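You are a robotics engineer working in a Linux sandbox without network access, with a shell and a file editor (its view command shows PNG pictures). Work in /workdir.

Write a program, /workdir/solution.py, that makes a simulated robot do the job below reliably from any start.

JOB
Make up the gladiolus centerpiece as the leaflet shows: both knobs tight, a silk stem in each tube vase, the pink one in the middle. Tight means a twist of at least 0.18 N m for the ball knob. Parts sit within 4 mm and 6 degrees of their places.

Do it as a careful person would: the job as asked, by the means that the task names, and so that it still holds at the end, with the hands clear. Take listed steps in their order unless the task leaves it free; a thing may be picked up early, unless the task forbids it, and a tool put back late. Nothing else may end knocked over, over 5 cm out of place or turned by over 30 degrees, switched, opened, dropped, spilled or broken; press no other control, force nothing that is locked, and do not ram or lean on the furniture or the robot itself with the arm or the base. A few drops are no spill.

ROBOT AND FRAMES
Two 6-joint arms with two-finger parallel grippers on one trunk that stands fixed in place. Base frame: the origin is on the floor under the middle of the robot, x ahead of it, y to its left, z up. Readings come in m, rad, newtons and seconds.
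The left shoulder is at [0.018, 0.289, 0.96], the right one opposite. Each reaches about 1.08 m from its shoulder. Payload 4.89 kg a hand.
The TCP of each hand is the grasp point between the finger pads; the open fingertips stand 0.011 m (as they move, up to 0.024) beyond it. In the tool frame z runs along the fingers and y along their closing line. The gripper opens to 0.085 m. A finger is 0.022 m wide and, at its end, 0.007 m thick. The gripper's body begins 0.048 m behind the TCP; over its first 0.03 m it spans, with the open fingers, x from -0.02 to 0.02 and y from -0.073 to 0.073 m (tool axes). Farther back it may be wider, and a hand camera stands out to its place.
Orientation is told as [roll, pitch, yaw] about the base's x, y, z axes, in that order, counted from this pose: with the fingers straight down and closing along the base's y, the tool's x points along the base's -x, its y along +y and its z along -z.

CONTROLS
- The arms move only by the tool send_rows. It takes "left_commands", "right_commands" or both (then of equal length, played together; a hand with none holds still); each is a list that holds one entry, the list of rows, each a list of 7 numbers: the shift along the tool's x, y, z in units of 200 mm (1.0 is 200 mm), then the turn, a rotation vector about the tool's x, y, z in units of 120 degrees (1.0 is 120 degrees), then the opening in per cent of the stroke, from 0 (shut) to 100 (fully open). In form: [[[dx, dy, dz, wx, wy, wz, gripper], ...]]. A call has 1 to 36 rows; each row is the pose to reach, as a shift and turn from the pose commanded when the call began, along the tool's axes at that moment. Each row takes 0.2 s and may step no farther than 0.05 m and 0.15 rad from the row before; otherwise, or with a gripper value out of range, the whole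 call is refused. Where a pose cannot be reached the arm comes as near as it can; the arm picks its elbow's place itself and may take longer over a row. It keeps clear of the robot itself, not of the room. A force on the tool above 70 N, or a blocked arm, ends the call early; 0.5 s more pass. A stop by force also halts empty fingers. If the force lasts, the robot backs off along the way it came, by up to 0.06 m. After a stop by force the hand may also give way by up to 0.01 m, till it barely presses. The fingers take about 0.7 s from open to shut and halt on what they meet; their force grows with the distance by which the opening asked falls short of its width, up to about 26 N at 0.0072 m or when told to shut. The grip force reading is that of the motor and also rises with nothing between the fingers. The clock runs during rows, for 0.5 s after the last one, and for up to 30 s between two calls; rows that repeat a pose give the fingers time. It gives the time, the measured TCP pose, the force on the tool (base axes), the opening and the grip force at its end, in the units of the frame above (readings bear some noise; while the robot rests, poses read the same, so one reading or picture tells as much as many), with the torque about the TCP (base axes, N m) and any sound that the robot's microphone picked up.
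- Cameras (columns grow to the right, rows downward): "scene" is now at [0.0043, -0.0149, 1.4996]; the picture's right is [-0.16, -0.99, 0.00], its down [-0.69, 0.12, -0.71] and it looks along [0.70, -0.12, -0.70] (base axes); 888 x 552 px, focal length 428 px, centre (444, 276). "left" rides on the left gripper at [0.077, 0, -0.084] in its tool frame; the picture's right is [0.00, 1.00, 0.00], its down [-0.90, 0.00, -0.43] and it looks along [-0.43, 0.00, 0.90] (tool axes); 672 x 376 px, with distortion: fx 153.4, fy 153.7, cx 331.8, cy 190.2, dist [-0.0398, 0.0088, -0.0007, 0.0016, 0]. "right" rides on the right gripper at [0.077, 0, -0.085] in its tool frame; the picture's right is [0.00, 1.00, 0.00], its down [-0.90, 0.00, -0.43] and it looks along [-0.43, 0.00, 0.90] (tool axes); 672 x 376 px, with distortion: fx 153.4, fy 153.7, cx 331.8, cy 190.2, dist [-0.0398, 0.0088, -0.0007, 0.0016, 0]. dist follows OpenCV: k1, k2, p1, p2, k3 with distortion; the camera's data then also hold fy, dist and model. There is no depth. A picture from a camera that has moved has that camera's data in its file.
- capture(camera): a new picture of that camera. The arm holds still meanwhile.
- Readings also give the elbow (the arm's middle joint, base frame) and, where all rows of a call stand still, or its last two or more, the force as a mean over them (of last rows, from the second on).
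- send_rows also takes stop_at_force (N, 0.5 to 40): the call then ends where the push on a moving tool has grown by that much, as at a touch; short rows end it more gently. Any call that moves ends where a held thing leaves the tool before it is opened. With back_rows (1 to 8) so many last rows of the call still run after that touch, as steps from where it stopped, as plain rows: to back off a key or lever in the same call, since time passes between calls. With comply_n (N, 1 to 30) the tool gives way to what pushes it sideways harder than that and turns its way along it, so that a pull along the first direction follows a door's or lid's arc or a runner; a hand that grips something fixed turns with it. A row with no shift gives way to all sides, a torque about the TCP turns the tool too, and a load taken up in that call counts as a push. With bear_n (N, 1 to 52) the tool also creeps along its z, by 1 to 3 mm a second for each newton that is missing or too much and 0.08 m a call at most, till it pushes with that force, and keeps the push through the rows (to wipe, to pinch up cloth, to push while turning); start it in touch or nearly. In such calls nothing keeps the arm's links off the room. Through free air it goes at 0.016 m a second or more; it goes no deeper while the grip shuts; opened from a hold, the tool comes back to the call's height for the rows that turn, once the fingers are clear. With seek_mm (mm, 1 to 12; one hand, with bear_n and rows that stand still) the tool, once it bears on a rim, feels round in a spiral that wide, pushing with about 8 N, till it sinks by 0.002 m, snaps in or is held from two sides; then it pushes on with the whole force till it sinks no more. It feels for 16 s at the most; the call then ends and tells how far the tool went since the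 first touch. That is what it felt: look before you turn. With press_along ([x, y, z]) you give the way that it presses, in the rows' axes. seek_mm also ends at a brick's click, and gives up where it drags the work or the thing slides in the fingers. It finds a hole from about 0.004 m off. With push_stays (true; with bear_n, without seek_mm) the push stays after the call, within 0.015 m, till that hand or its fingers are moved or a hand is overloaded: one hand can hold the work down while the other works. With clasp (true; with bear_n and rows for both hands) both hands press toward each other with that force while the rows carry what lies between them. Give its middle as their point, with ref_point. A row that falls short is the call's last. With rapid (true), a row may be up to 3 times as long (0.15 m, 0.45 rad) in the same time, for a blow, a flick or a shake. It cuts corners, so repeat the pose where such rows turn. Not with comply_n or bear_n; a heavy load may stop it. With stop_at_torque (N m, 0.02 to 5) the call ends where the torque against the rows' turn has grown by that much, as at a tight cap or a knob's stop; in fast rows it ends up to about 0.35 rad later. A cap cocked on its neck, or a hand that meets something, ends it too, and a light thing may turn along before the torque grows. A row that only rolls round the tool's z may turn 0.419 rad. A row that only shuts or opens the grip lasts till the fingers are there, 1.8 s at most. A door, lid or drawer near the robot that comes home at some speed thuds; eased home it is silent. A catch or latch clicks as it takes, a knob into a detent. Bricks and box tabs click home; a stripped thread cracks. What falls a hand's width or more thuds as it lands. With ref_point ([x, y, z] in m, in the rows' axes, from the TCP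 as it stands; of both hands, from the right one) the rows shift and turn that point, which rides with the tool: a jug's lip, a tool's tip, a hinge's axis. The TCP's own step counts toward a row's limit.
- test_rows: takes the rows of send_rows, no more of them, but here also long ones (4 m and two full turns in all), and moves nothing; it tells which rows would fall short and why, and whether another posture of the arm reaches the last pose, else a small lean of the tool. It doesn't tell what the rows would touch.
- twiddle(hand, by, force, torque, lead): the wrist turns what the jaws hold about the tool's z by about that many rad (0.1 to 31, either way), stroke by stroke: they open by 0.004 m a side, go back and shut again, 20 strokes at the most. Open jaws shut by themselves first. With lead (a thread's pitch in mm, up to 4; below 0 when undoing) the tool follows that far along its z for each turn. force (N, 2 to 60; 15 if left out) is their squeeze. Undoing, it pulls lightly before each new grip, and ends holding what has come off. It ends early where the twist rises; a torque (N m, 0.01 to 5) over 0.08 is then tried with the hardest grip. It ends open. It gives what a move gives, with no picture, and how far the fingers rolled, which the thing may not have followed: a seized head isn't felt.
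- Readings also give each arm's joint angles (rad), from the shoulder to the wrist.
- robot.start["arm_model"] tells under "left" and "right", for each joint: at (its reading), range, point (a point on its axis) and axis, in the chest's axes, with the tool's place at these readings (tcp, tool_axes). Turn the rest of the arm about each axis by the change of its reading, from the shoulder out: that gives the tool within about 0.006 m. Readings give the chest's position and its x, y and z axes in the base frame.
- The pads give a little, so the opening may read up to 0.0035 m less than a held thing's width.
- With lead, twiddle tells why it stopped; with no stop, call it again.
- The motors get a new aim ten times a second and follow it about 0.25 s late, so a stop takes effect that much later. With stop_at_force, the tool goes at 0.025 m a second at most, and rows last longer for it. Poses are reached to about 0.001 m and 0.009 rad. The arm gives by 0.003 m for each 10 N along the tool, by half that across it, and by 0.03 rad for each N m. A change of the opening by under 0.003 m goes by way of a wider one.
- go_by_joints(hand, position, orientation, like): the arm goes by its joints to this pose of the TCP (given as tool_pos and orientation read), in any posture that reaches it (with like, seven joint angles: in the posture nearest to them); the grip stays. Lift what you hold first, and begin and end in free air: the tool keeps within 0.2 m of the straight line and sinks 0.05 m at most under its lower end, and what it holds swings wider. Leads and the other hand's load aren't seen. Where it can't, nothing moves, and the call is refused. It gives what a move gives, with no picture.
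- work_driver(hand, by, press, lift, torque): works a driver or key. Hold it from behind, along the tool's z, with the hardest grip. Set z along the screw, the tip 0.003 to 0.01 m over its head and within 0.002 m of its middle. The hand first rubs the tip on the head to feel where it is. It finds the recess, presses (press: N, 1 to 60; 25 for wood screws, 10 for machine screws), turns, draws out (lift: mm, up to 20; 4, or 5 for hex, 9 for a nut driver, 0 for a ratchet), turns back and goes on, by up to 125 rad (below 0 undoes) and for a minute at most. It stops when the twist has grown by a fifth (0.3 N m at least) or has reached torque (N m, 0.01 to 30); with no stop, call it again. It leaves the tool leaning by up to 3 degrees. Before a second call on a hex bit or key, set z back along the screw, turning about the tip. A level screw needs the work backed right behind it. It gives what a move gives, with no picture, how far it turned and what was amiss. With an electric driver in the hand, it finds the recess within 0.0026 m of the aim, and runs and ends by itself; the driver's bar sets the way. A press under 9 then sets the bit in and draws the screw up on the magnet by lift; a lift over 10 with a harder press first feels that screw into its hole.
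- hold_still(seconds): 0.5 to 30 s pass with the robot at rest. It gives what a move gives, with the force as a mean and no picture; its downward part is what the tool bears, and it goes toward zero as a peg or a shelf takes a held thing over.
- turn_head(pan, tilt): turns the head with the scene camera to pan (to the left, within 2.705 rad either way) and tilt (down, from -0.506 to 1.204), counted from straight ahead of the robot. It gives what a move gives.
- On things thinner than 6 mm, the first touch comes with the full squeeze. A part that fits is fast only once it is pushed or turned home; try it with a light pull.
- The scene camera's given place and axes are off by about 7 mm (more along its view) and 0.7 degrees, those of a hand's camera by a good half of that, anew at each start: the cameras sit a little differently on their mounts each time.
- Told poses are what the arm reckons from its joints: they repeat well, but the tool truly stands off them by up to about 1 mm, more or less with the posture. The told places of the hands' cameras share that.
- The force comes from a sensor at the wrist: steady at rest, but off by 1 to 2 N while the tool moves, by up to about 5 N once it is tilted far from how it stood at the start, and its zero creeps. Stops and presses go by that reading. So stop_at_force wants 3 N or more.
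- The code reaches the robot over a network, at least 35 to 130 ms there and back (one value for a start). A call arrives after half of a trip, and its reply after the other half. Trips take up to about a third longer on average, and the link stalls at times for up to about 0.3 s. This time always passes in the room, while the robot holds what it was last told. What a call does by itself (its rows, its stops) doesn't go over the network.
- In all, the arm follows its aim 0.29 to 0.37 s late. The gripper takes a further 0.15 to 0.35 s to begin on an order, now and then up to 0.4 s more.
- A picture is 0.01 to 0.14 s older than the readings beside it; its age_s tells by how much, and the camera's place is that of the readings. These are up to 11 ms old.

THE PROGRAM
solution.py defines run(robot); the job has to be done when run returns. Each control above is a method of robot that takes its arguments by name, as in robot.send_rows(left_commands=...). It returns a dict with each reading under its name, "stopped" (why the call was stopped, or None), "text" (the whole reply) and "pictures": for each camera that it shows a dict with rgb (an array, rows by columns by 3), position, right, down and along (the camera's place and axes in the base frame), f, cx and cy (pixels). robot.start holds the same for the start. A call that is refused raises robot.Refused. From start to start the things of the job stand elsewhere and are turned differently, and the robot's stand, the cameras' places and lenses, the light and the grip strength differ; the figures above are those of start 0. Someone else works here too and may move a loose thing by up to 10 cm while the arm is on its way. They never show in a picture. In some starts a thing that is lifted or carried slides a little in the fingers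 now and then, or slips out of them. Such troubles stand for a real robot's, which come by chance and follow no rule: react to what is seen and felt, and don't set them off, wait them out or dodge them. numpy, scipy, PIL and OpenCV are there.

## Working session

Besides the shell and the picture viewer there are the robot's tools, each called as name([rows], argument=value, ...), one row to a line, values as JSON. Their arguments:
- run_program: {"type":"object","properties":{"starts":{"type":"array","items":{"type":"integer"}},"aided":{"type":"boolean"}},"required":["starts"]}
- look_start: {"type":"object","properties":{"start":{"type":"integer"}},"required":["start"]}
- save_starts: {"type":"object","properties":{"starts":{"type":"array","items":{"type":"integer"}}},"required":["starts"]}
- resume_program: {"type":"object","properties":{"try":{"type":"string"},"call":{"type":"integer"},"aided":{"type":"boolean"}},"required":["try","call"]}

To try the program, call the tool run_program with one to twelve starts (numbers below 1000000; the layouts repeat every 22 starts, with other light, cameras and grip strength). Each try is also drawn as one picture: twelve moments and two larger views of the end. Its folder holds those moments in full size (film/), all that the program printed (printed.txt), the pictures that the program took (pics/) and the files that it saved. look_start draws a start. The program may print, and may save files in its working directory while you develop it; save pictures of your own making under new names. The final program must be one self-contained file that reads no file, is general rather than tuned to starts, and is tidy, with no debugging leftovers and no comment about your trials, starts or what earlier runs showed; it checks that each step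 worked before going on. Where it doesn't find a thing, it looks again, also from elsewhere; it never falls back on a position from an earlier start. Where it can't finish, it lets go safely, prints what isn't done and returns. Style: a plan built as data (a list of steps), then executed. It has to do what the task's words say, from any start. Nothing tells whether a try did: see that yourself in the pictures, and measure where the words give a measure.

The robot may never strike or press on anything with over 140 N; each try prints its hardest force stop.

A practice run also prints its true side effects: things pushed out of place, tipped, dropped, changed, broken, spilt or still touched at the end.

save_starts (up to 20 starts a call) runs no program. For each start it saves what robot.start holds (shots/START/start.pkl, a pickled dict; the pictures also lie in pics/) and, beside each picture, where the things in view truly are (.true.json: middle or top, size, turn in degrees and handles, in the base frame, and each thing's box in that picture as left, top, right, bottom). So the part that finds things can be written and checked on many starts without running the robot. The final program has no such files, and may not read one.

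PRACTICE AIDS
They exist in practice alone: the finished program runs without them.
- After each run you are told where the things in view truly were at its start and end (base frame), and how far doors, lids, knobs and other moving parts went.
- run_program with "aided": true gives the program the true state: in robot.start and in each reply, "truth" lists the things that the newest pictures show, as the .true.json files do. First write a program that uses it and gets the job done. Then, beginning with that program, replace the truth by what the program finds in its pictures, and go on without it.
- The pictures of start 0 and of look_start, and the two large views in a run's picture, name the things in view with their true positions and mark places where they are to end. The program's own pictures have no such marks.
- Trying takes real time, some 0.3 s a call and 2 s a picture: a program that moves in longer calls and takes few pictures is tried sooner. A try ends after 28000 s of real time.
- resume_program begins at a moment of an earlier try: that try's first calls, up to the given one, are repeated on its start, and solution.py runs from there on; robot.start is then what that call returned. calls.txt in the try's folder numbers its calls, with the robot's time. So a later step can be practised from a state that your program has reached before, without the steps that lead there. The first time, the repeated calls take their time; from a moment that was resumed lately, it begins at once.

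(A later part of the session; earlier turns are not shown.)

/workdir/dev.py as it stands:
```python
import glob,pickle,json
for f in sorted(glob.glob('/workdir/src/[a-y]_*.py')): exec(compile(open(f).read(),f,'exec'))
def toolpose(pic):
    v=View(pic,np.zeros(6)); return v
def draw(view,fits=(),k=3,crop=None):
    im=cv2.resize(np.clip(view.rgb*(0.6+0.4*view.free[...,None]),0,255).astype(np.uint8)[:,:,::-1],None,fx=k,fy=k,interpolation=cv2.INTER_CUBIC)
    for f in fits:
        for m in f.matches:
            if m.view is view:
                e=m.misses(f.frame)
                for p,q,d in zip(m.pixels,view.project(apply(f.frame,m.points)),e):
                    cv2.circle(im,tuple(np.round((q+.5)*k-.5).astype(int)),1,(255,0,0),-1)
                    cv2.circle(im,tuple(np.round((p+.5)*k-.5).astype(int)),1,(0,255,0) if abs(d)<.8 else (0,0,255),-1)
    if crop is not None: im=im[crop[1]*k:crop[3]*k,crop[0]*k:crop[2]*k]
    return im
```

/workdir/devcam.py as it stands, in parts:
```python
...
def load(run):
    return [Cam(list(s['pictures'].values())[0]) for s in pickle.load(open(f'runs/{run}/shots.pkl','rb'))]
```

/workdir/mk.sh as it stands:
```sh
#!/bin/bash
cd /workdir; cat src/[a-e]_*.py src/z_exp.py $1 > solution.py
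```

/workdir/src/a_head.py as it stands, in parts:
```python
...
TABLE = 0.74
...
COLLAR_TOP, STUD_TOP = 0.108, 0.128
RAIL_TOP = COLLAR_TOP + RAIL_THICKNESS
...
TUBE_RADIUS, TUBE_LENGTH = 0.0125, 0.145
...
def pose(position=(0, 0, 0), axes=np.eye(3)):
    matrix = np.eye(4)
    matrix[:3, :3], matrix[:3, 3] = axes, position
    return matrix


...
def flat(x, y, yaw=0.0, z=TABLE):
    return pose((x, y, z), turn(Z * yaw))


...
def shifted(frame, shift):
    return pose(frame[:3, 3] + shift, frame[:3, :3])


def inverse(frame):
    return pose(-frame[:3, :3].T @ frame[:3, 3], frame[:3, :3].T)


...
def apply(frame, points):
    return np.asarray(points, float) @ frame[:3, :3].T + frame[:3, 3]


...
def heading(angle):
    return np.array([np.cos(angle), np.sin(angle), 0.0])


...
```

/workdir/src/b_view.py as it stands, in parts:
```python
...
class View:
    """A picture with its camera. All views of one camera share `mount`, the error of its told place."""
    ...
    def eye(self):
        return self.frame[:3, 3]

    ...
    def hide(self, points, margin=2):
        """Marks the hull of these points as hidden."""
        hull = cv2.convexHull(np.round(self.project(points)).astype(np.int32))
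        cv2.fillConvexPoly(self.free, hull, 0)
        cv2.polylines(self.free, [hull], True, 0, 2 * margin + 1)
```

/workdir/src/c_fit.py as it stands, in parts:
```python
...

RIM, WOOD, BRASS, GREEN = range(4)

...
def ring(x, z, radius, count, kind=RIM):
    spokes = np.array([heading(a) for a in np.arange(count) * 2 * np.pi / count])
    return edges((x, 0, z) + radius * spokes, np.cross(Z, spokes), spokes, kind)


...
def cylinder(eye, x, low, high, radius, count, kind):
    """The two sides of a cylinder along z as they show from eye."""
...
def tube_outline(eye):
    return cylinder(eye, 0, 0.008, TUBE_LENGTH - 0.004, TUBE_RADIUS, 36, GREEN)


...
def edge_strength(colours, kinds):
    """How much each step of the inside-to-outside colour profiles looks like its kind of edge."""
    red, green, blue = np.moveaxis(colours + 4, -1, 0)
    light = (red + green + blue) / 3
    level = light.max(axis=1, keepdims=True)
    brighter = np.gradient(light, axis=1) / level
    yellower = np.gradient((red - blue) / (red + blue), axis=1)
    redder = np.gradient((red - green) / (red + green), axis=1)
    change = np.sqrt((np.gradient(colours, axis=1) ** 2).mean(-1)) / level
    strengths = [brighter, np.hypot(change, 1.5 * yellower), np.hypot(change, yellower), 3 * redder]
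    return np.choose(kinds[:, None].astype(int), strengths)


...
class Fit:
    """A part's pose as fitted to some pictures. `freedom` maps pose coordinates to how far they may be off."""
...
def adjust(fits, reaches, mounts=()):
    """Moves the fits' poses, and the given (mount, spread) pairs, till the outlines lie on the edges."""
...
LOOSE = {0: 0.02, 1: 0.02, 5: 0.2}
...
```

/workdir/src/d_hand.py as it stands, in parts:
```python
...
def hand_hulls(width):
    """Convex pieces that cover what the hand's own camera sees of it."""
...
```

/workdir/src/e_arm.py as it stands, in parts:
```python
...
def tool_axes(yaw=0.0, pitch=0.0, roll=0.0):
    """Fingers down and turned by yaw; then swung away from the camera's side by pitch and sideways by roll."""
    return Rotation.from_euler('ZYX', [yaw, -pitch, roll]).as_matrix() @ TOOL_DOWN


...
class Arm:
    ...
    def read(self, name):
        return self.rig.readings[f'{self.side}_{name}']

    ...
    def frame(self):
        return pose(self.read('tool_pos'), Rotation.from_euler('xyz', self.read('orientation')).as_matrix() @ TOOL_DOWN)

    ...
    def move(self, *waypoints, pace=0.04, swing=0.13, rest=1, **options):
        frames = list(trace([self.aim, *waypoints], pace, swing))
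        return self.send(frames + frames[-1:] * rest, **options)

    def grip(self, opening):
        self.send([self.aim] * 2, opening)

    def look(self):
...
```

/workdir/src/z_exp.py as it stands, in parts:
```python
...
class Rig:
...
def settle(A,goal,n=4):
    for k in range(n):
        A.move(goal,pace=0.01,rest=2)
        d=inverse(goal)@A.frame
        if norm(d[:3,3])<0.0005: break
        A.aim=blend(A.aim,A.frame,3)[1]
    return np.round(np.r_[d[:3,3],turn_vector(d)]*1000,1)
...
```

View /workdir/start0/pics/000_scene.png

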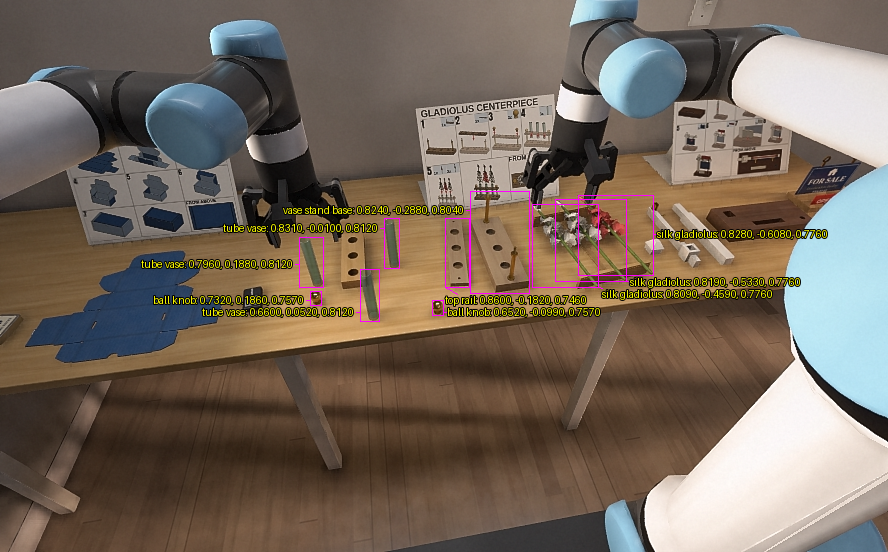

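```bash
cd /workdir && ls runs/014_start1 runs/014_start1/pics && cat runs/014_start1/printed.txt && cat runs/014_start1/pics/*right.json | head -40; cat shots/1/pics/*scene*.true.json | head -120; nproc; free -g
```

```text
runs/014_start1:
calls.txt
film
film.png
pics
printed.txt
solution.py

runs/014_start1/pics:
078_left.json
078_left.png
079_right.json
079_right.png
081_right.json
081_right.png
083_right.json
083_right.png
085_right.json
085_right.png
092_right.json
092_right.png
095_right.json
095_right.png
102_right.json
102_right.png
    rail [ 761.61 -173.24  848.  ] [ 0.    0.   43.85] 148 0.74
    tube [993.76  12.94 740.  ] [0. 0. 0.] 98 0.68
     single [998.3   14.73 740.  ] [0. 0. 0.] 61 0.85
     single [991.06  11.9  740.  ] [0. 0. 0.] 53 0.74
[ 0.4  0.   0.2  0.8 -7.  -3.8]
0.0258 [-2.4 -0.1  1.7]
    held [ 809.48 -123.01  882.43] [-0.63 -0.7  -0.07] 30 0.56
[ 0.81108441 -0.12382942  0.88244151]
[-0.2  0.5 -0.1 -0.4 -3.   3. ]
261.0 send_rows r [0.8089, -0.125, 0.9955] [0.002, -0.71, 0.396] F [-2.3, 0.9, 3.2] T [-0.15, -0.01, -0.13] w 0.0258 {'stopped': "stopped in row 3 (right hand): the force on the tool changed by as much as was asked; the commanded pose now lies on the row's line, as far along as the tool got"}
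tube at [0.07023817 0.00076599 0.1194066 ]
{"position": [0.6413, -0.3237, 1.0354], "right": [-0.8975, 0.4411, -0.0021], "down": [0.3973, 0.8104, 0.4307], "along": [0.1916, 0.3858, -0.9025], "f": 153.4, "cx": 331.8, "cy": 190.2, "fy": 153.7, "dist": [-0.0398, 0.0088, -0.0007, 0.0016, 0], "model": "radial", "age_s": 0.038}{"position": [0.705, -0.223, 1.0448], "right": [-0.696, 0.718, 0.004], "down": [0.6488, 0.6266, 0.4319], "along": [0.3075, 0.3031, -0.902], "f": 153.4, "cx": 331.8, "cy": 190.2, "fy": 153.7, "dist": [-0.0398, 0.0088, -0.0007, 0.0016, 0], "model": "radial", "age_s": 0.048}{"position": [0.8308, -0.0562, 0.9825], "right": [-0.3913, 0.9203, 0.0031], "down": [0.3817, 0.1592, 0.9105], "along": [0.8373, 0.3575, -0.4137], "f": 153.4, "cx": 331.8, "cy": 190.2, "fy": 153.7, "dist": [-0.0398, 0.0088, -0.0007, 0.0016, 0], "model": "radial", "age_s": 0.04}{"position": [0.8674, -0.0407, 0.9371], "right": [-0.3915, 0.9202, 0.0032], "down": [0.3819, 0.1593, 0.9103], "along": [0.8372, 0.3577, -0.4138], "f": 153.4, "cx": 331.8, "cy": 190.2, "fy": 153.7, "dist": [-0.0398, 0.0088, -0.0007, 0.0016, 0], "model": "radial", "age_s": 0.023}{"position": [0.8865, -0.0316, 0.8913], "right": [-0.388, 0.9216, -0.0011], "down": [0.3741, 0.1585, 0.9137], "along": [0.8424, 0.3542, -0.4064], "f": 153.4, "cx": 331.8, "cy": 190.2, "fy": 153.7, "dist": [-0.0398, 0.0088, -0.0007, 0.0016, 0], "model": "radial", "age_s": 0.045}{"position": [0.7037, -0.1674, 1.0334], "right": [-0.3862, 0.9223, -0.0064], "down": [0.3732, 0.1625, 0.9134], "along": [0.8436, 0.3504, -0.407], "f": 153.4, "cx": 331.8, "cy": 190.2, "fy": 153.7, "dist": [-0.0398, 0.0088, -0.0007, 0.0016, 0], "model": "radial", "age_s": 0.02}{"position": [0.7046, -0.1689, 1.0101], "right": [-0.3861, 0.9225, 0.0025], "down": [0.3724, 0.1534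, 0.9153], "along": [0.8439, 0.3543, -0.4028], "f": 153.4, "cx": 331.8, "cy": 190.2, "fy": 153.7, "dist": [-0.0398, 0.0088, -0.0007, 0.0016, 0], "model": "radial", "age_s": 0.042}{"time_s": 0.0, "things": [{"name": "vase stand base", "centre": [0.76, -0.173, 0.804], "size": [0.27, 0.085, 0.128], "yaw": 44.0, "tilt": 0, "foot_top_z": [0.74, 0.868], "box": [404, 249, 498, 330]}, {"name": "top rail", "centre": [0.79, 0.003, 0.746], "size": [0.27, 0.046, 0.012], "yaw": 3.0, "tilt": 0, "foot_top_z": [0.74, 0.752], "box": [376, 265, 402, 335]}, {"name": "tube vase", "centre": [0.674, 0.214, 0.812], "size": [0.025, 0.025, 0.145], "yaw": 87.0, "tilt": 0, "foot_top_z": [0.74, 0.885], "box": [289, 293, 313, 340]}, {"name": "silk gladiolus", "centre": [0.827, -0.484, 0.776], "size": [0.068, 0.064, 0.358], "yaw": -81.0, "tilt": 90, "foot_top_z": [0.739, 0.813], "box": [520, 235, 579, 306]}, {"name": "tube vase", "centre": [0.827, 0.229, 0.812], "size": [0.025, 0.025, 0.145], "yaw": 173.0, "tilt": 0, "foot_top_z": [0.74, 0.885], "box": [292, 255, 314, 299]}, {"name": "silk gladiolus", "centre": [0.839, -0.558, 0.776], "size": [0.068, 0.064, 0.358], "yaw": -81.0, "tilt": 90, "foot_top_z": [0.739, 0.813], "box": [547, 240, 602, 301]}, {"name": "tube vase", "centre": [0.975, 0.004, 0.812], "size": [0.025, 0.025, 0.145], "yaw": -166.0, "tilt": 0, "foot_top_z": [0.74, 0.885], "box": [377, 219, 389, 261]}, {"name": "silk gladiolus", "centre": [0.816, -0.41, 0.776], "size": [0.068, 0.064, 0.358], "yaw": -81.0, "tilt": 90, "foot_top_z": [0.739, 0.813], "box": [500, 239, 555, 312]}, {"name": "ball knob", "centre": [0.769, 0.214, 0.757], "size": [0.026, 0.026, 0.033], "yaw": -154.0, "tilt": 0, "foot_top_z": [0.74, 0.773], "box": [306, 301, 316, 313]}, {"name": "ball knob", "centre": [0.703, 0.108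, 0.757], "size": [0.026, 0.026, 0.033], "yaw": -91.0, "tilt": 0, "foot_top_z": [0.74, 0.773], "box": [344, 314, 354, 327]}, {"name": "garage door remote", "centre": [0.76, 0.39, 0.748], "size": [0.072, 0.044, 0.016], "yaw": 7.0, "tilt": 0, "foot_top_z": [0.74, 0.756], "box": [233, 306, 254, 329]}, {"name": "blue mailer right inner wall", "centre": [0.745, 0.493, 0.741], "handles": [[0.745, 0.472, 0.741]], "moves": "turns", "axis": [-1.0, 0.0, 0.0], "pivot": [0.745, 0.522, 0.741], "now": -0.0, "shut_open": [90.0, 0.0], "box": [185, 314, 218, 341]}, {"name": "blue mailer right wall top", "centre": [0.745, 0.525, 0.741], "moves": "turns", "axis": [-1.0, 0.0, 0.0], "pivot": [0.745, 0.528, 0.741], "now": -0.0, "shut_open": [90.0, 0.0], "box": [182, 316, 196, 342]}, {"name": "blue mailer right front ear", "centre": [0.671, 0.57, 0.741], "handles": [[0.675, 0.555, 0.741]], "moves": "turns", "axis": [-1.0, 0.0, 0.0], "pivot": [0.669, 0.59, 0.741], "now": -0.0, "shut_open": [90.0, 0.0], "box": [146, 344, 172, 363]}, {"name": "blue mailer right outer wall", "centre": [0.745, 0.557, 0.741], "moves": "turns", "axis": [-1.0, 0.0, 0.0], "pivot": [0.745, 0.586, 0.741], "now": -0.0, "shut_open": [90.0, 0.0], "box": [156, 315, 195, 345]}, {"name": "tube holder", "centre": [0.86, 0.145, 0.753], "size": [0.06, 0.19, 0.026], "yaw": -90.0, "tilt": 0, "foot_top_z": [0.74, 0.766], "box": [325, 259, 351, 310]}]}2
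               total        used        free      shared  buff/cache   available
Mem:               3           0           3           0           0           3
Swap:              0           0           0
```

```bash
cd /workdir && cat >> dev.py <<'EOF'
def loadpic(path,mount=None,width=None,side='right'):
    d=json.load(open(path.replace('.png','.json'))); d['rgb']=cv2.imread(path)[:,:,::-1].copy()
    v=View(d,np.zeros(6) if mount is None else mount)
    if width is not None:
        cam=pose((0.077,0,-0.085),np.array([[0,1,0],[-.9026,0,-.4305],[-.4305,0,.9026]]).T)
        v.tool=v.told@inverse(cam)
        for hull in hand_hulls(width): v.hide(apply(v.tool,hull),4)
    return v
MOUNT1=np.array([0.00007,0.00136,0.0006,-0.00375,-0.0037,0.0051])
EOF
python3 -c "
import cv2,numpy as np
ims=[cv2.imread(f'runs/014_start1/pics/{n}_right.png') for n in ('083','085','092','095')]
ims=[cv2.resize(i[40:376,186:486],None,fx=2.6,fy=2.6,interpolation=cv2.INTER_CUBIC) for i in ims]
cv2.imwrite('v/t.png',np.vstack([np.hstack(ims[:2]),np.hstack(ims[2:])]))"
```

```text
(no output)
```

View /workdir/v/t.png

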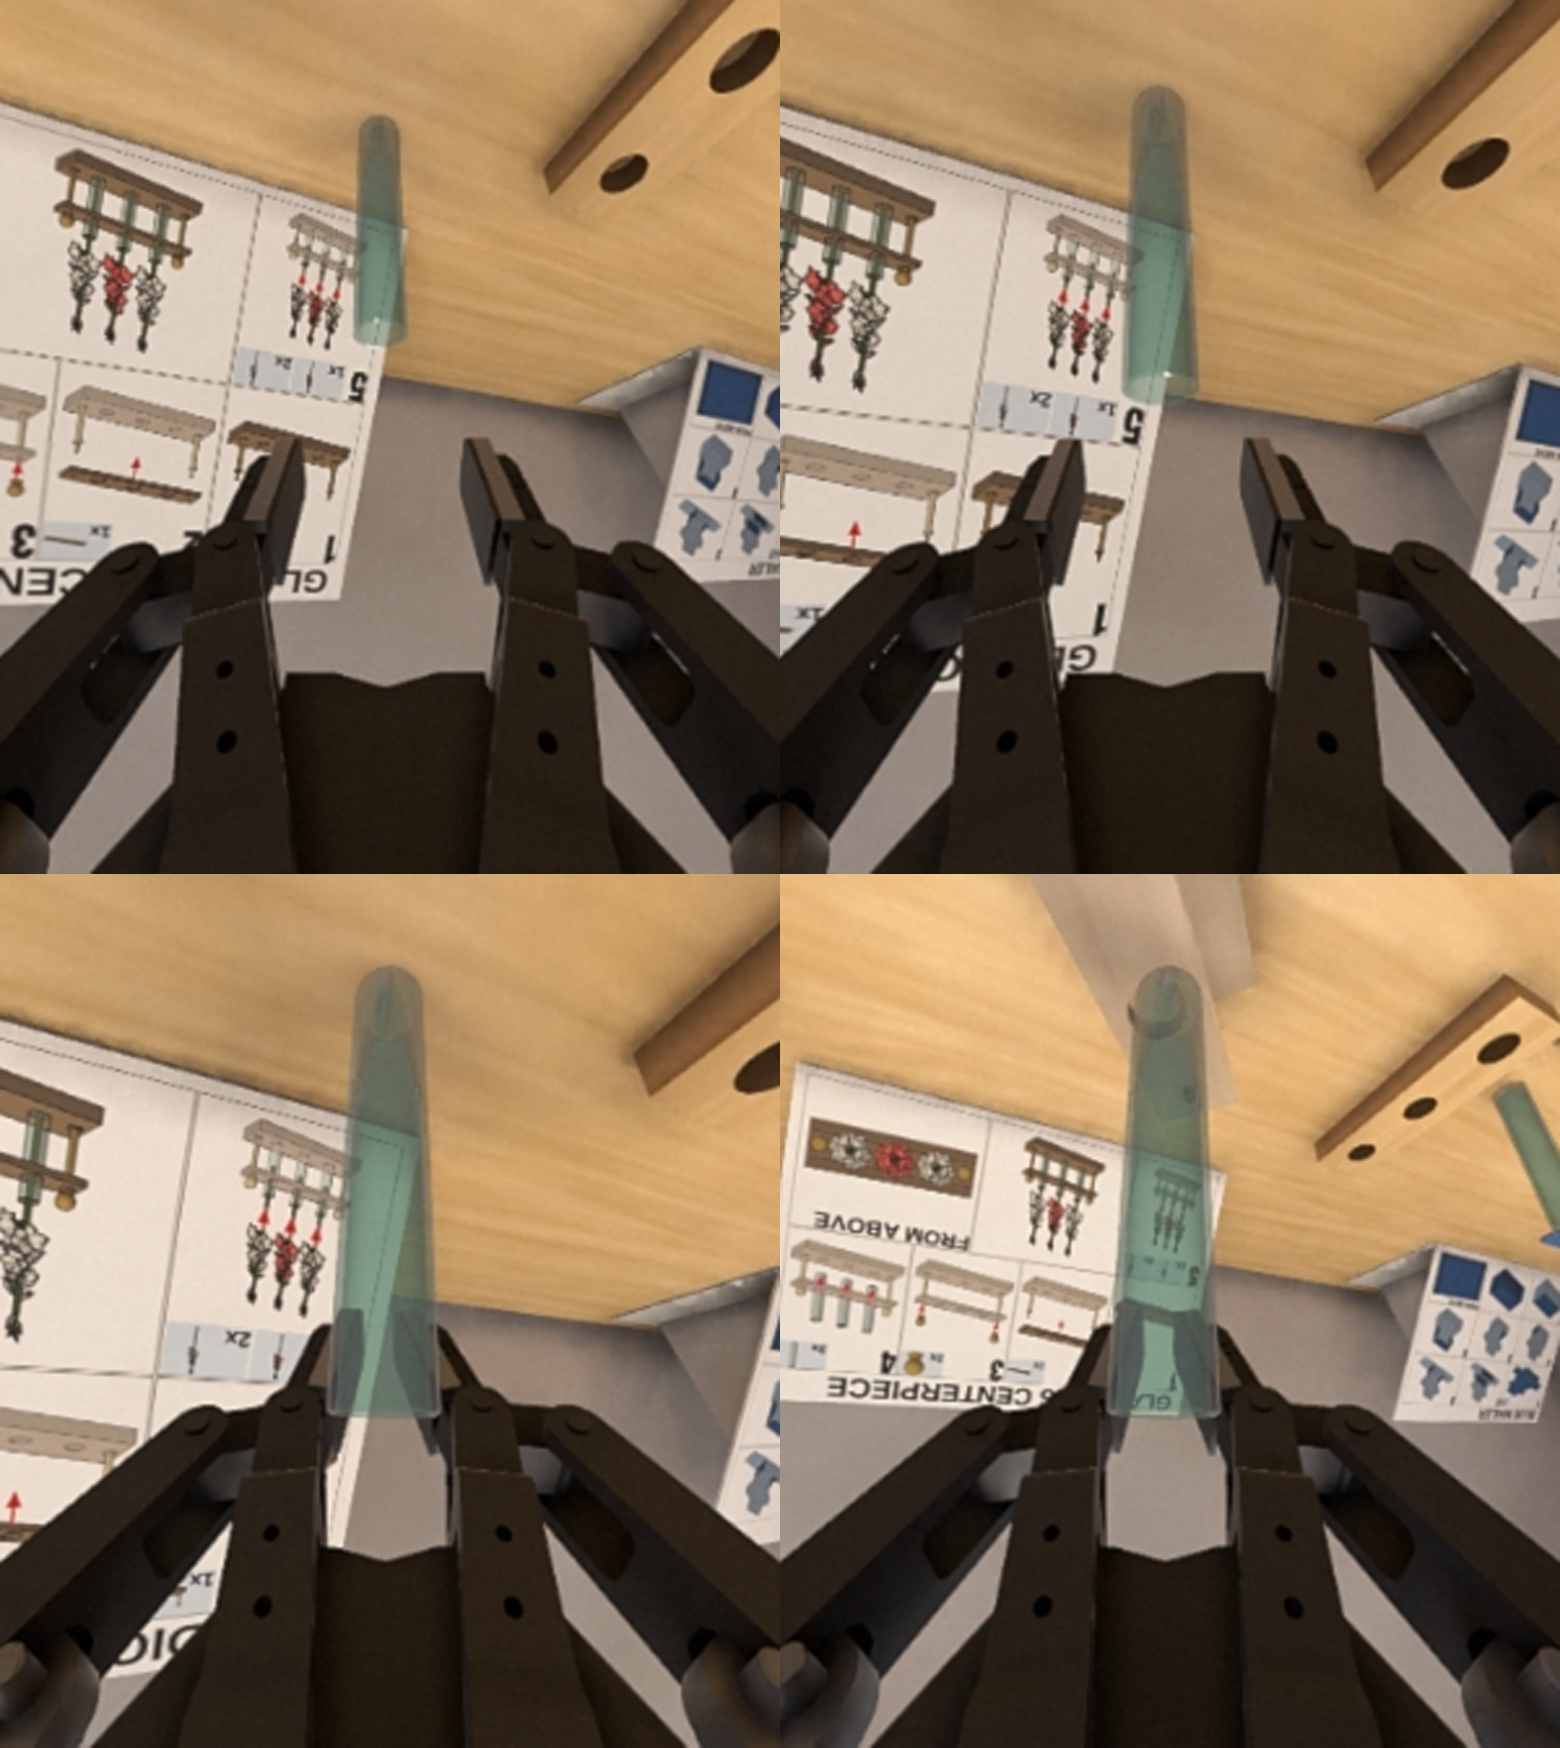

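```bash
cd /workdir && python3 - <<'EOF'
s=open('src/c_fit.py').read()
s=s.replace("RIM, WOOD, BRASS, GREEN = range(4)","RIM, WOOD, BRASS, GLASS = range(4)")
s=s.replace('''    return cylinder(eye, 0, 0.008, TUBE_LENGTH - 0.004, TUBE_RADIUS, 36, GREEN)
''','''    foot, mouth = (ring(0, z, TUBE_RADIUS, 48, GLASS) for z in (0, TUBE_LENGTH))
    foot_near, mouth_near = (((eye - rim[:, :3]) * rim[:, 6:9]).sum(1) > 0 for rim in (foot, mouth))
    sides = cylinder(eye, 0, 0.004, TUBE_LENGTH - 0.004, TUBE_RADIUS, 24, GLASS)
    return np.vstack([sides, foot[foot_near], mouth[~mouth_near] if eye[2] > TUBE_LENGTH + 0.03 else mouth[:0]])
''')
s=s.replace("    redder = np.gradient((red - green) / (red + green), axis=1)\n","    redder = np.gradient(red, axis=1) / red.max(axis=1, keepdims=True)\n")
s=s.replace("3 * redder]","redder]")
open('src/c_fit.py','w').write(s)
EOF
cat > t2.py <<'EOF'
exec(open('dev.py').read())
def show(n,f): print('   ',n,np.round(f.frame[:3,3]*1000,2),np.round(Rotation.from_matrix(f.frame[:3,:3]).as_euler('xyz',degrees=True),2),f.support,round(f.agreement,2))
V=[loadpic(f'runs/014_start1/pics/{n}_right.png',MOUNT1,w) for n,w in (('083',.05),('085',.05),('092',.0258),('095',.0258))]
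tf=flat(.975,.004)
ims=[]
for v in V[:3]:
    f=adjust([Fit(tf,tube_outline,[v],{0:.01,1:.01})],(5,4,3,2,1.5)); show('single',f); ims.append(draw(v,[f],3,(226,40,446,300)))
f=adjust([Fit(tf,tube_outline,V[:2],{0:.01,1:.01,2:.01})],(5,4,3,2,1.5)); show('both',f)
f=adjust([Fit(tf,tube_outline,V[:2],{0:.01,1:.01})],(5,4,3,2,1.5)); show('both',f)
held=inverse(V[2].tool)@f.frame
h=adjust([Fit(V[3].tool@held,tube_outline,[V[3]],{0:.003,1:.003,3:.03,4:.03})],(4,3,2,1.5)); show('held',h); print((V[3].tool@held)[:3,3])
ims.append(draw(V[3],[h],3,(226,40,446,300)))
cv2.imwrite('v/t.png',np.vstack([np.hstack(ims[:2]),np.hstack(ims[2:])]))
EOF
python3 t2.py
```

```text
    single [975.92   5.21 740.  ] [0. 0. 0.] 85 0.89
    single [975.81   5.13 740.  ] [0. 0. 0.] 89 0.93
    single [975.2    8.61 740.  ] [0. 0. 0.] 46 0.77
    both [976.22   5.29 739.31] [0. 0. 0.] 179 0.93
    both [975.85   5.15 740.  ] [0. 0. 0.] 174 0.91
    held [ 792.68 -127.92  882.01] [ 1.04 -0.74 -0.12] 59 0.97
[ 0.79333148 -0.13160613  0.88203316]
```

View /workdir/v/t.png

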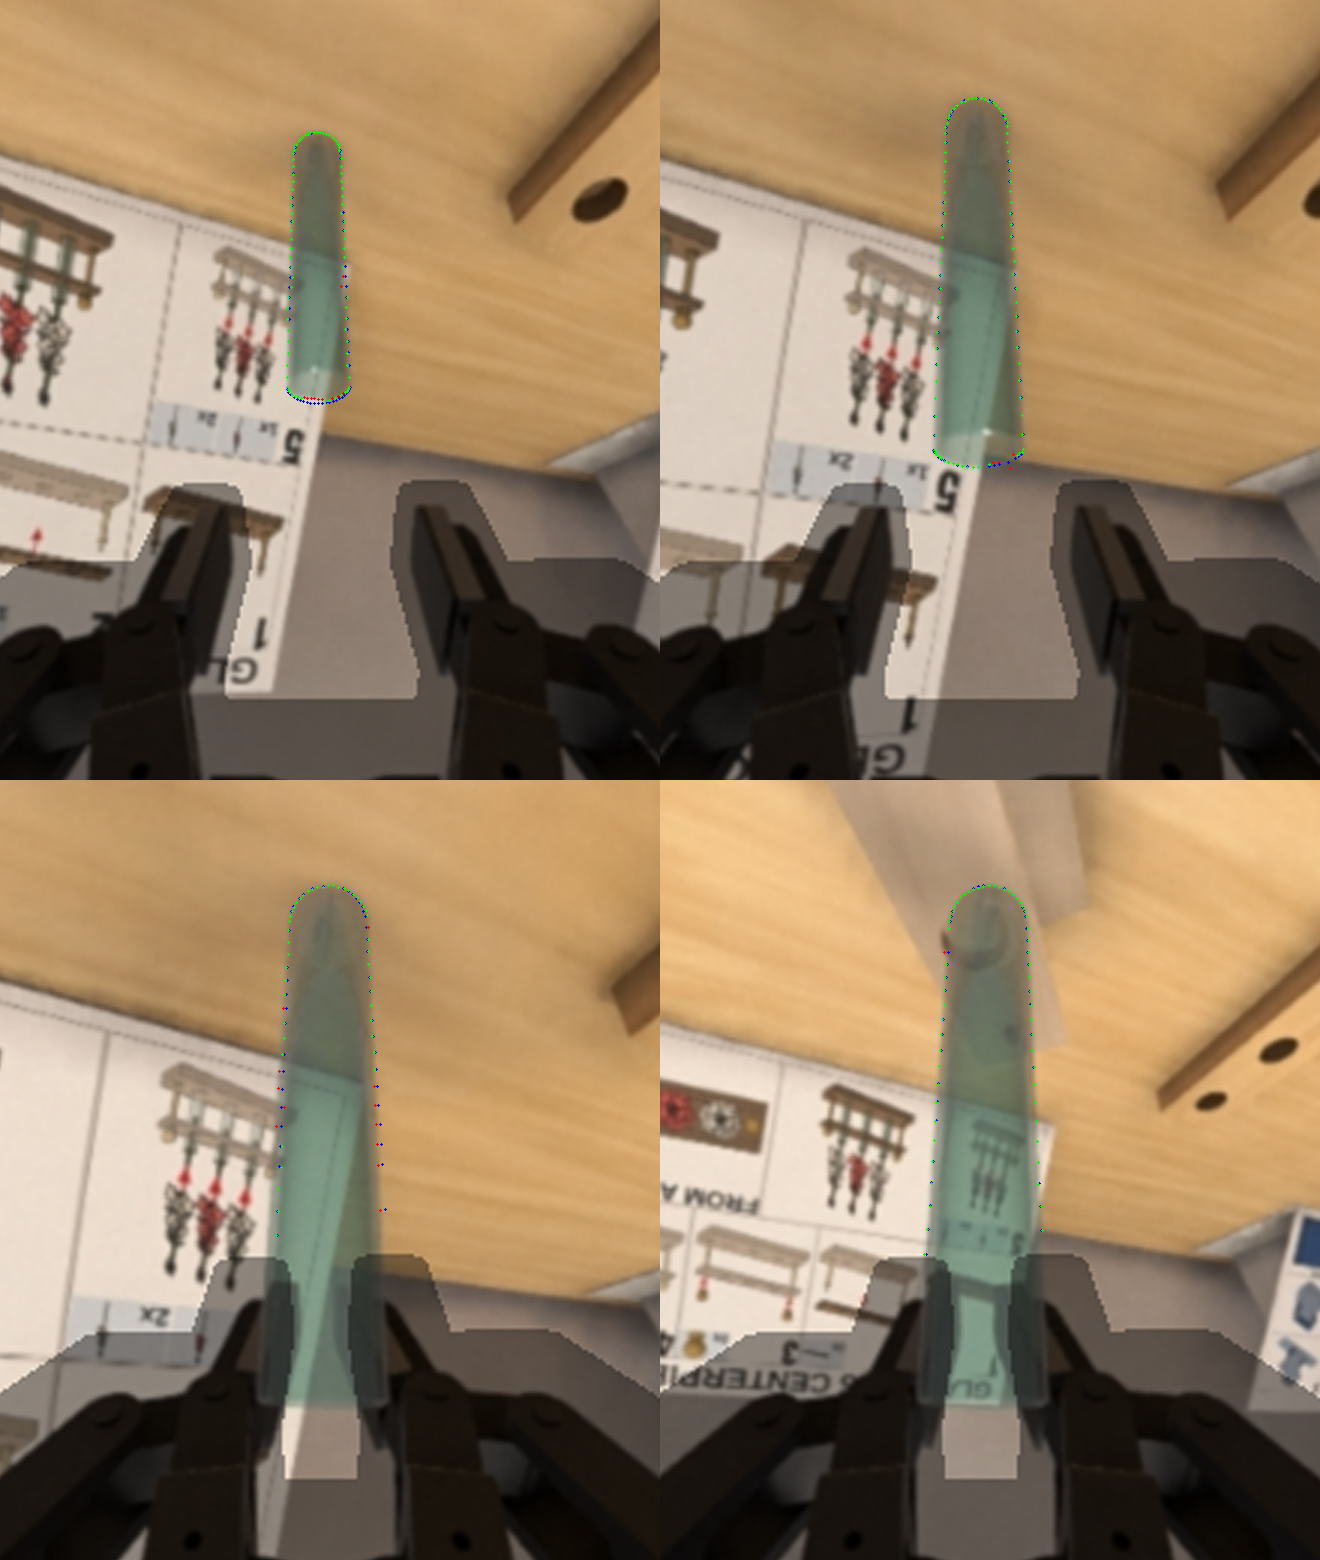

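```bash
cd /workdir
cat > e4.py <<'EOF'
def run(robot):
    g=Rig(robot); L,R=g.L,g.R; g.verbose=False; R.opening=0.045; R.mount[:]=MOUNT1
    R.move(pose((.76,-.17,0.96),tool_axes(0.77)))
    rf=flat(.7607,-.1735,np.radians(44),TABLE+COLLAR_TOP)
    V=[R.look()]
    R.move(pose((.74,-.15,0.96),tool_axes(-0.6))); V.append(R.look())
    r=adjust([Fit(rf,rail_outline,V,LOOSE)],(5,4,3,2,1.5)); show('rail',r); B=shifted(r.frame,-COLLAR_TOP*Z)
    show('railz',adjust([Fit(rf,rail_outline,V,{**LOOSE,2:.01})],(5,4,3,2,1.5)))
    for K,hole,y0,pitch in (((.975,.004),0.07,0.4,0.7),((.674,.214),0.0,0.8,0.0),((.827,.229),-0.07,1.0,0.5)):
        g.verbose=False
        ax=tool_axes(y0,pitch)
        def grasp(tf): return pose(tf[:3,3]+(TUBE_LENGTH-0.012)*Z-0.005*ax[:,2],ax)
        tf=flat(*K); G=grasp(tf)
        R.move(shifted(G,0.09*Z-0.04*heading(y0)),opening=0.05); V=[R.look()]
        R.move(shifted(G,0.045*Z)); V.append(R.look())
        k=adjust([Fit(tf,tube_outline,V,{0:.01,1:.01})],(5,4,3,2,1.5)); show('tube',k)
        for v in V: show(' single',adjust([Fit(tf,tube_outline,[v],{0:.01,1:.01})],(5,4,3,2,1.5)))
        G=grasp(k.frame); print(settle(R,G)); R.grip(0); print(R.width,R.force)
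        held=inverse(R.frame)@k.frame; R.look()
        R.move(shifted(G,0.06*Z),shifted(G,0.16*Z-0.06*heading(y0)),pace=0.03)
        tgt=pose(apply(B,(hole,0,RAIL_TOP+0.003)))
        R.move(shifted(tgt@inverse(held),0.04*Z)); 
        v=R.look(); h=adjust([Fit(v.tool@held,tube_outline,[v],{0:.003,1:.003,3:.03,4:.03})],(4,3,2,1.5)); show('held',h); print((v.tool@held)[:3,3])
        held=inverse(v.tool)@h.frame
        print(settle(R,tgt@inverse(held))); R.look()
        g.verbose=True
        R.move(shifted(R.aim,-0.118*Z),pace=0.004,stop_at_force=5)
        print('tube at',apply(inverse(B)@R.frame@held,(0,0,0)))
        R.look()
        if (inverse(B)@R.frame@held)[2,3]>0.03: break
        R.grip(0.04); R.move(shifted(R.aim,0.06*Z)); R.look()
        R.move(shifted(R.aim,0.05*Z-0.05*X))
EOF
./mk.sh e4.py
```

```text
(no output)
```

resume_program(try="012_start1", call=56)

```text
start 1: the program ran to its end; ended at 266 s after 26 calls; force stops 0; side effects: vases tube2 is still touched; picture: runs/015_start1/film.png
truly, at the start (base frame, m): vase stand base middle [0.76, -0.173, 0.804], turned 44.0 degrees; top rail middle [0.79, 0.003, 0.746], turned 3.0 degrees; tube vase middle [0.674, 0.214, 0.812], turned 87.0 degrees; silk gladiolus middle [0.827, -0.484, 0.776], turned -81.0 degrees; tube vase middle [0.827, 0.229, 0.812], turned 173.0 degrees; silk gladiolus middle [0.839, -0.558, 0.776], turned -81.0 degrees; tube vase middle [0.975, 0.004, 0.812], turned -166.0 degrees; silk gladiolus middle [0.816, -0.41, 0.776], turned -81.0 degrees; ball knob middle [0.769, 0.214, 0.757], turned -154.0 degrees; ball knob middle [0.703, 0.108, 0.757], turned -91.0 degrees; garage door remote middle [0.76, 0.39, 0.748], turned 7.0 degrees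; blue mailer right inner wall middle [0.745, 0.493, 0.741], turned to -0.0 degrees (shut 90.0, open 0.0); blue mailer right wall top middle [0.745, 0.525, 0.741], turned to -0.0 degrees (shut 90.0, open 0.0); blue mailer right front ear middle [0.671, 0.57, 0.741], turned to -0.0 degrees (shut 90.0, open 0.0); blue mailer right outer wall middle [0.745, 0.557, 0.741], turned to -0.0 degrees (shut 90.0, open 0.0); tube holder middle [0.86, 0.145, 0.753], turned -90.0 degrees
truly, at the end (base frame, m): vase stand base middle [0.76, -0.174, 0.804], turned 44.0 degrees; top rail middle [0.761, -0.174, 0.854], turned 44.0 degrees; tube vase middle [0.674, 0.214, 0.812], turned 87.0 degrees; silk gladiolus middle [0.827, -0.484, 0.776], turned -81.0 degrees; tube vase middle [0.827, 0.229, 0.812], turned 173.0 degrees; silk gladiolus middle [0.839, -0.558, 0.776], turned -81.0 degrees; tube vase middle [0.811, -0.126, 0.924], turned -167.0 degrees; silk gladiolus middle [0.816, -0.41, 0.776], turned -81.0 degrees; ball knob middle [0.769, 0.214, 0.757], turned -154.0 degrees; ball knob middle [0.675, -0.256, 0.877], turned -101.0 degrees; leaflet middle [1.13, -0.157, 0.873], turned -90.0 degrees; tube holder middle [0.86, 0.145, 0.753], turned -90.0 degrees; stem rest middle [0.819, -0.485, 0.759], turned -81.0 degrees
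truly, parts that move: blue mailer right inner wall turns from 90 (shut) to 0 (open) degrees: -0 at the start, -0 to -0 on the way, -0 at the end; blue mailer right wall top turns from 90 (shut) to 0 (open) degrees: -0 at the start, -0 to -0 on the way, -0 at the end; blue mailer right front ear turns from 90 (shut) to 0 (open) degrees: -0 at the start, -0 to -0 on the way, -0 at the end; blue mailer right outer wall turns from 90 (shut) to 0 (open) degrees: -0 at the start, -0 to -0 on the way, -0 at the end
    rail [ 761.41 -173.16  848.  ] [ 0.    0.   43.83] 294 0.82
    railz [ 761.42 -173.15  848.01] [ 0.    0.   43.84] 294 0.82
    tube [975.98   5.21 740.  ] [0. 0. 0.] 171 0.89
     single [976.02   5.11 740.  ] [0. 0. 0.] 82 0.85
     single [976.02   5.24 740.  ] [0. 0. 0.] 89 0.93
[ 0.  -0.5 -0.7  3.1 -7.  -2.3]
0.0243 [-2.1  0.8  1.6]
    held [ 812.91 -125.44  903.51] [-0.36 -0.11 -0.08] 57 0.97
[ 0.81262184 -0.12487866  0.90350738]
[-0.1  0.6 -0.3  5.9  1.  -2.5]
265.6 send_rows r [0.8083, -0.126, 0.9894] [-0.009, -0.709, 0.405] F [-1.4, 0.5, 2.7] T [-0.05, -0.14, -0.06] w 0.0243 {'stopped': "stopped in row 5 (right hand): the force on the tool changed by as much as was asked; the commanded pose now lies on the row's line, as far along as the tool got"}
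tube at [ 0.06989077 -0.0006408   0.11201006]
```

```bash
cd /workdir && cat runs/015_start1/calls.txt | tail -30 | cut -c1-220; ls runs/015_start1/pics; python3 -c "
import cv2,numpy as np,glob
fs=sorted(glob.glob('runs/015_start1/pics/*right.png'))[-3:]
ims=[cv2.imread(f) for f in fs]
ims=[cv2.resize(i[40:200,266:406],None,fx=4,fy=4,interpolation=cv2.INTER_CUBIC) for i in ims]
cv2.imwrite('v/t.png',np.hstack(ims))"
```

```text
53 233.1 s send_rows
54 234.2 s hold_still
55 235.8 s send_rows
56 237.1 s send_rows
57 237.2 s capture
58 237.2 s capture
59 239.1 s send_rows
60 239.2 s capture
61 242.2 s send_rows
62 242.3 s capture
63 245.2 s send_rows
64 245.3 s capture
65 246.6 s send_rows
66 246.6 s capture
67 248.7 s send_rows
68 250.0 s send_rows
69 251.2 s send_rows
70 252.5 s send_rows
71 254.2 s send_rows
72 254.2 s capture
73 256.3 s send_rows
74 258.0 s send_rows
75 258.0 s capture
76 260.1 s send_rows
77 261.4 s send_rows
78 262.6 s send_rows
79 263.9 s send_rows
80 264.0 s capture
81 265.6 s send_rows
82 265.6 s capture
079_left.json
079_left.png
080_right.json
080_right.png
082_right.json
082_right.png
084_right.json
084_right.png
086_right.json
086_right.png
088_right.json
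088_right.png
095_right.json
095_right.png
098_right.json
098_right.png
104_right.json
104_right.png
106_right.json
106_right.png
```

View /workdir/v/t.png

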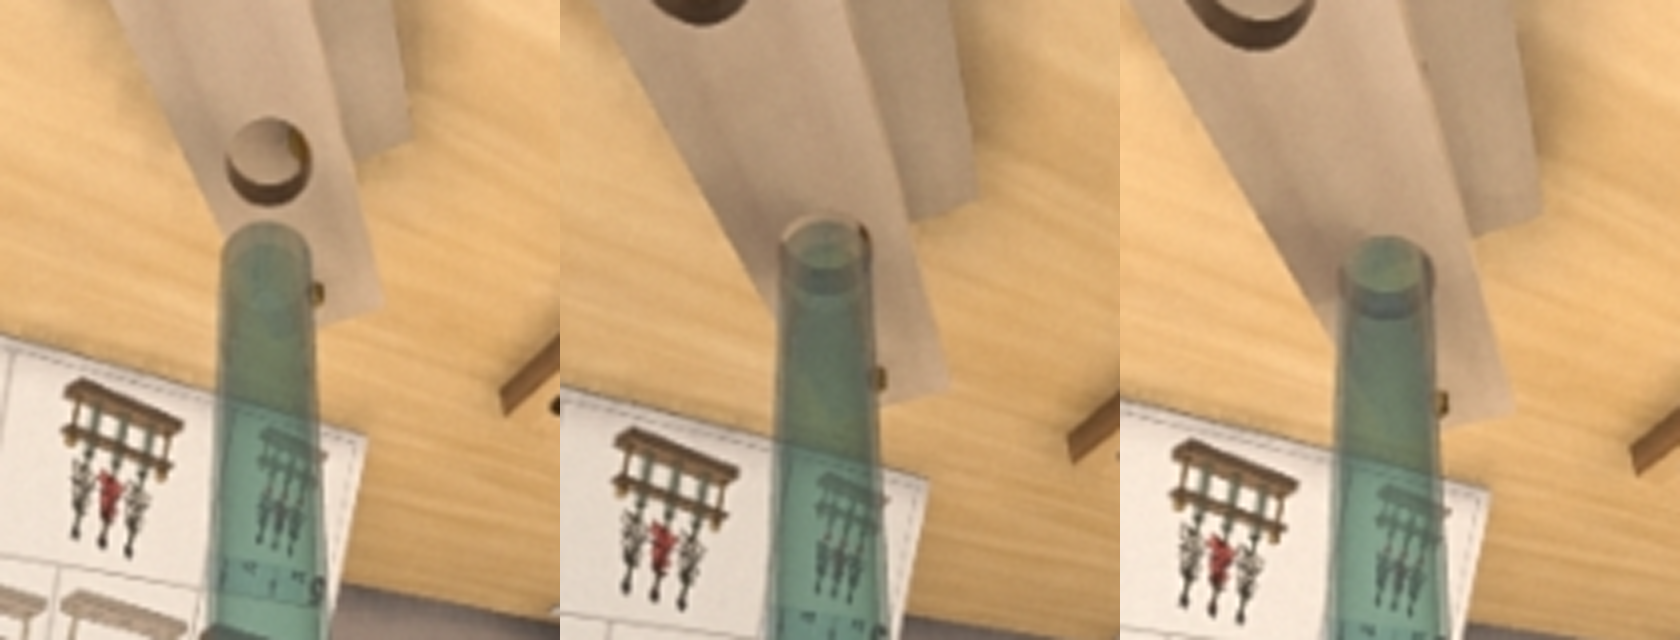

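```bash
cd /workdir && cat > e5.py <<'EOF'
def run(robot):
    g=Rig(robot); L,R=g.L,g.R; g.verbose=False; R.opening=0.0; R.mount[:]=MOUNT1
    B=flat(.7614,-.1732,np.radians(43.83))
    held=inverse(R.frame)@B@pose((0.0699,-0.0006,0.112))
    def at(): return np.round(1000*apply(inverse(B)@R.frame@held,(0,0,0)),1)
    g.verbose=True
    R.move(shifted(R.aim,-0.11*Z),pace=0.004,stop_at_force=6); print('tube at',at()); R.look()
    g.verbose=False
    R.move(B@pose((.07,0,.125))@inverse(held),pace=0.015)
    for dx,dy in ((0,0),(1,0),(-1,0),(0,1),(0,-1),(2,0),(-2,0),(0,2),(0,-2),(3,0),(-3,0),(0,3),(0,-3)):
        settle(R,B@pose((.07+dx/1000,dy/1000,.125))@inverse(held)); a=at()
        s=R.move(shifted(R.aim,-0.02*Z),pace=0.002,stop_at_force=8)
        print(dx,dy,a,'->',at(),s,R.force)
        R.move(shifted(R.aim,(0.125-at()[2]/1000)*Z),pace=0.01)
        v=R.look(); h=adjust([Fit(v.tool@held,tube_outline,[v],{0:.003,1:.003,3:.03,4:.03})],(4,3,2,1.5)); print('    in hand',np.round(1000*(inverse(v.tool@held)@h.frame)[:3,3],1))
EOF
./mk.sh e5.py
```

```text
(no output)
```

resume_program(try="015_start1", call=82)

```text
start 1: the program ran to its end; ended at 367 s after 80 calls; force stops 0; side effects: vases tube2 is still touched; picture: runs/016_start1/film.png
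truly, at the start (base frame, m): vase stand base middle [0.76, -0.173, 0.804], turned 44.0 degrees; top rail middle [0.79, 0.003, 0.746], turned 3.0 degrees; tube vase middle [0.674, 0.214, 0.812], turned 87.0 degrees; silk gladiolus middle [0.827, -0.484, 0.776], turned -81.0 degrees; tube vase middle [0.827, 0.229, 0.812], turned 173.0 degrees; silk gladiolus middle [0.839, -0.558, 0.776], turned -81.0 degrees; tube vase middle [0.975, 0.004, 0.812], turned -166.0 degrees; silk gladiolus middle [0.816, -0.41, 0.776], turned -81.0 degrees; ball knob middle [0.769, 0.214, 0.757], turned -154.0 degrees; ball knob middle [0.703, 0.108, 0.757], turned -91.0 degrees; garage door remote middle [0.76, 0.39, 0.748], turned 7.0 degrees; blue mailer right inner wall middle [0.745, 0.493, 0.741], turned to -0.0 degrees (shut 90.0, open 0.0); blue mailer right wall top middle [0.745, 0.525, 0.741], turned to -0.0 degrees (shut 90.0, open 0.0); blue mailer right front ear middle [0.671, 0.57, 0.741], turned to -0.0 degrees (shut 90.0, open 0.0); blue mailer right outer wall middle [0.745, 0.557, 0.741], turned to -0.0 degrees (shut 90.0, open 0.0); tube holder middle [0.86, 0.145, 0.753], turned -90.0 degrees
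truly, at the end (base frame, m): vase stand base middle [0.76, -0.174, 0.804], turned 44.0 degrees; top rail middle [0.76, -0.174, 0.854], turned 44.0 degrees; tube vase middle [0.674, 0.214, 0.812], turned 87.0 degrees; silk gladiolus middle [0.827, -0.484, 0.776], turned -81.0 degrees; tube vase middle [0.827, 0.229, 0.812], turned 173.0 degrees; silk gladiolus middle [0.839, -0.558, 0.776], turned -81.0 degrees; tube vase middle [0.812, -0.128, 0.937], turned -167.0 degrees; silk gladiolus middle [0.816, -0.41, 0.776], turned -81.0 degrees; ball knob middle [0.769, 0.214, 0.757], turned -154.0 degrees; ball knob middle [0.675, -0.256, 0.877], turned -101.0 degrees; leaflet middle [1.13, -0.157, 0.873], turned -90.0 degrees; tube holder middle [0.86, 0.145, 0.753], turned -90.0 degrees; stem rest middle [0.819, -0.485, 0.759], turned -81.0 degrees
truly, parts that move: blue mailer right inner wall turns from 90 (shut) to 0 (open) degrees: -0 at the start, -0 to -0 on the way, -0 at the end; blue mailer right wall top turns from 90 (shut) to 0 (open) degrees: -0 at the start, -0 to -0 on the way, -0 at the end; blue mailer right front ear turns from 90 (shut) to 0 (open) degrees: -0 at the start, -0 to -0 on the way, -0 at the end; blue mailer right outer wall turns from 90 (shut) to 0 (open) degrees: -0 at the start, -0 to -0 on the way, -0 at the end
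"}
-2 0 [ 67.1  -0.6 125.5] -> [ 66.8  -0.  119.8] True [-1.9  1.4  2.3]
    in hand [ 0.2 -0.3  0. ]
331.2 send_rows r [0.8072, -0.125, 0.9897] [-0.007, -0.716, 0.405] F [-0.2, 0.6, 2.1] T [-0.22, -0.34, -0.17] w 0.0243 {'stopped': "stopped in row 11 (right hand): the force on the tool changed by as much as was asked; the commanded pose now lies on the row's line, as far along as the tool got"}
0 2 [ 70.1   2.3 125.4] -> [ 70.6   0.8 112. ] True [-0.2  0.6  2.1]
    in hand [ 0.2 -0.2  0. ]
340.4 send_rows r [0.8087, -0.1266, 0.9896] [0.004, -0.712, 0.4] F [-2.3, 3.2, 1.6] T [0.13, -0.15, -0.14] w 0.0243 {'stopped': "stopped in row 11 (right hand): the force on the tool changed by as much as was asked; the commanded pose now lies on the row's line, as far along as the tool got"}
0 -2 [ 69.8  -2.1 125.2] -> [ 7.050e+01 -1.000e-01  1.119e+02] True [-2.3  3.2  1.6]
    in hand [ 0.3 -0.2 -0. ]
349.7 send_rows r [0.8095, -0.1239, 0.9896] [-0.005, -0.707, 0.396] F [-2.1, 0.0, 2.7] T [-0.13, -0.02, -0.08] w 0.0243 {'stopped': "stopped in row 12 (right hand): the force on the tool changed by as much as was asked; the commanded pose now lies on the row's line, as far along as the tool got"}
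3 0 [ 73.1   0.2 125.1] -> [ 72.    0.6 111.9] True [-2.1  0.   2.7]
    in hand [ 0.2 -0.1  0. ]
354.3 send_rows r [0.8053, -0.1274, 0.9975] [-0.012, -0.714, 0.408] F [-1.5, 0.4, 2.0] T [-0.15, -0.06, -0.08] w 0.0243 {'stopped': "stopped in row 7 (right hand): the force on the tool changed by as much as was asked; the commanded pose now lies on the row's line, as far along as the tool got"}
-3 0 [ 6.740e+01 -1.000e-01  1.247e+02] -> [ 67.2  -0.  119.8] True [-1.5  0.4  2. ]
    in hand [ 0.2 -0.2  0. ]
359.4 send_rows r [0.8067, -0.124, 0.9896] [-0.01, -0.714, 0.408] F [-1.3, 0.1, 3.3] T [-0.18, -0.31, -0.13] w 0.0243 {'stopped': "stopped in row 11 (right hand): the force on the tool changed by as much as was asked; the commanded pose now lies on the row's line, as far along as the tool got"}
0 3 [ 70.2   3.4 124.8] -> [ 70.6   1.7 111.9] True [-1.3  0.1  3.3]
    in hand [ 0.1 -0.1  0. ]
365.4 send_rows r [0.81, -0.1272, 0.9975] [-0.017, -0.707, 0.412] F [-2.4, 0.7, 2.1] T [-0.16, -0.22, -0.14] w 0.0243 {'stopped': "stopped in row 7 (right hand): the force on the tool changed by as much as was asked; the commanded pose now lies on the row's line, as far along as the tool got"}
0 -3 [ 69.4  -3.2 124.7] -> [ 69.6  -3.3 119.8] True [-2.4  0.7  2.1]
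    in hand [ 0.2 -0.2  0. ]
```

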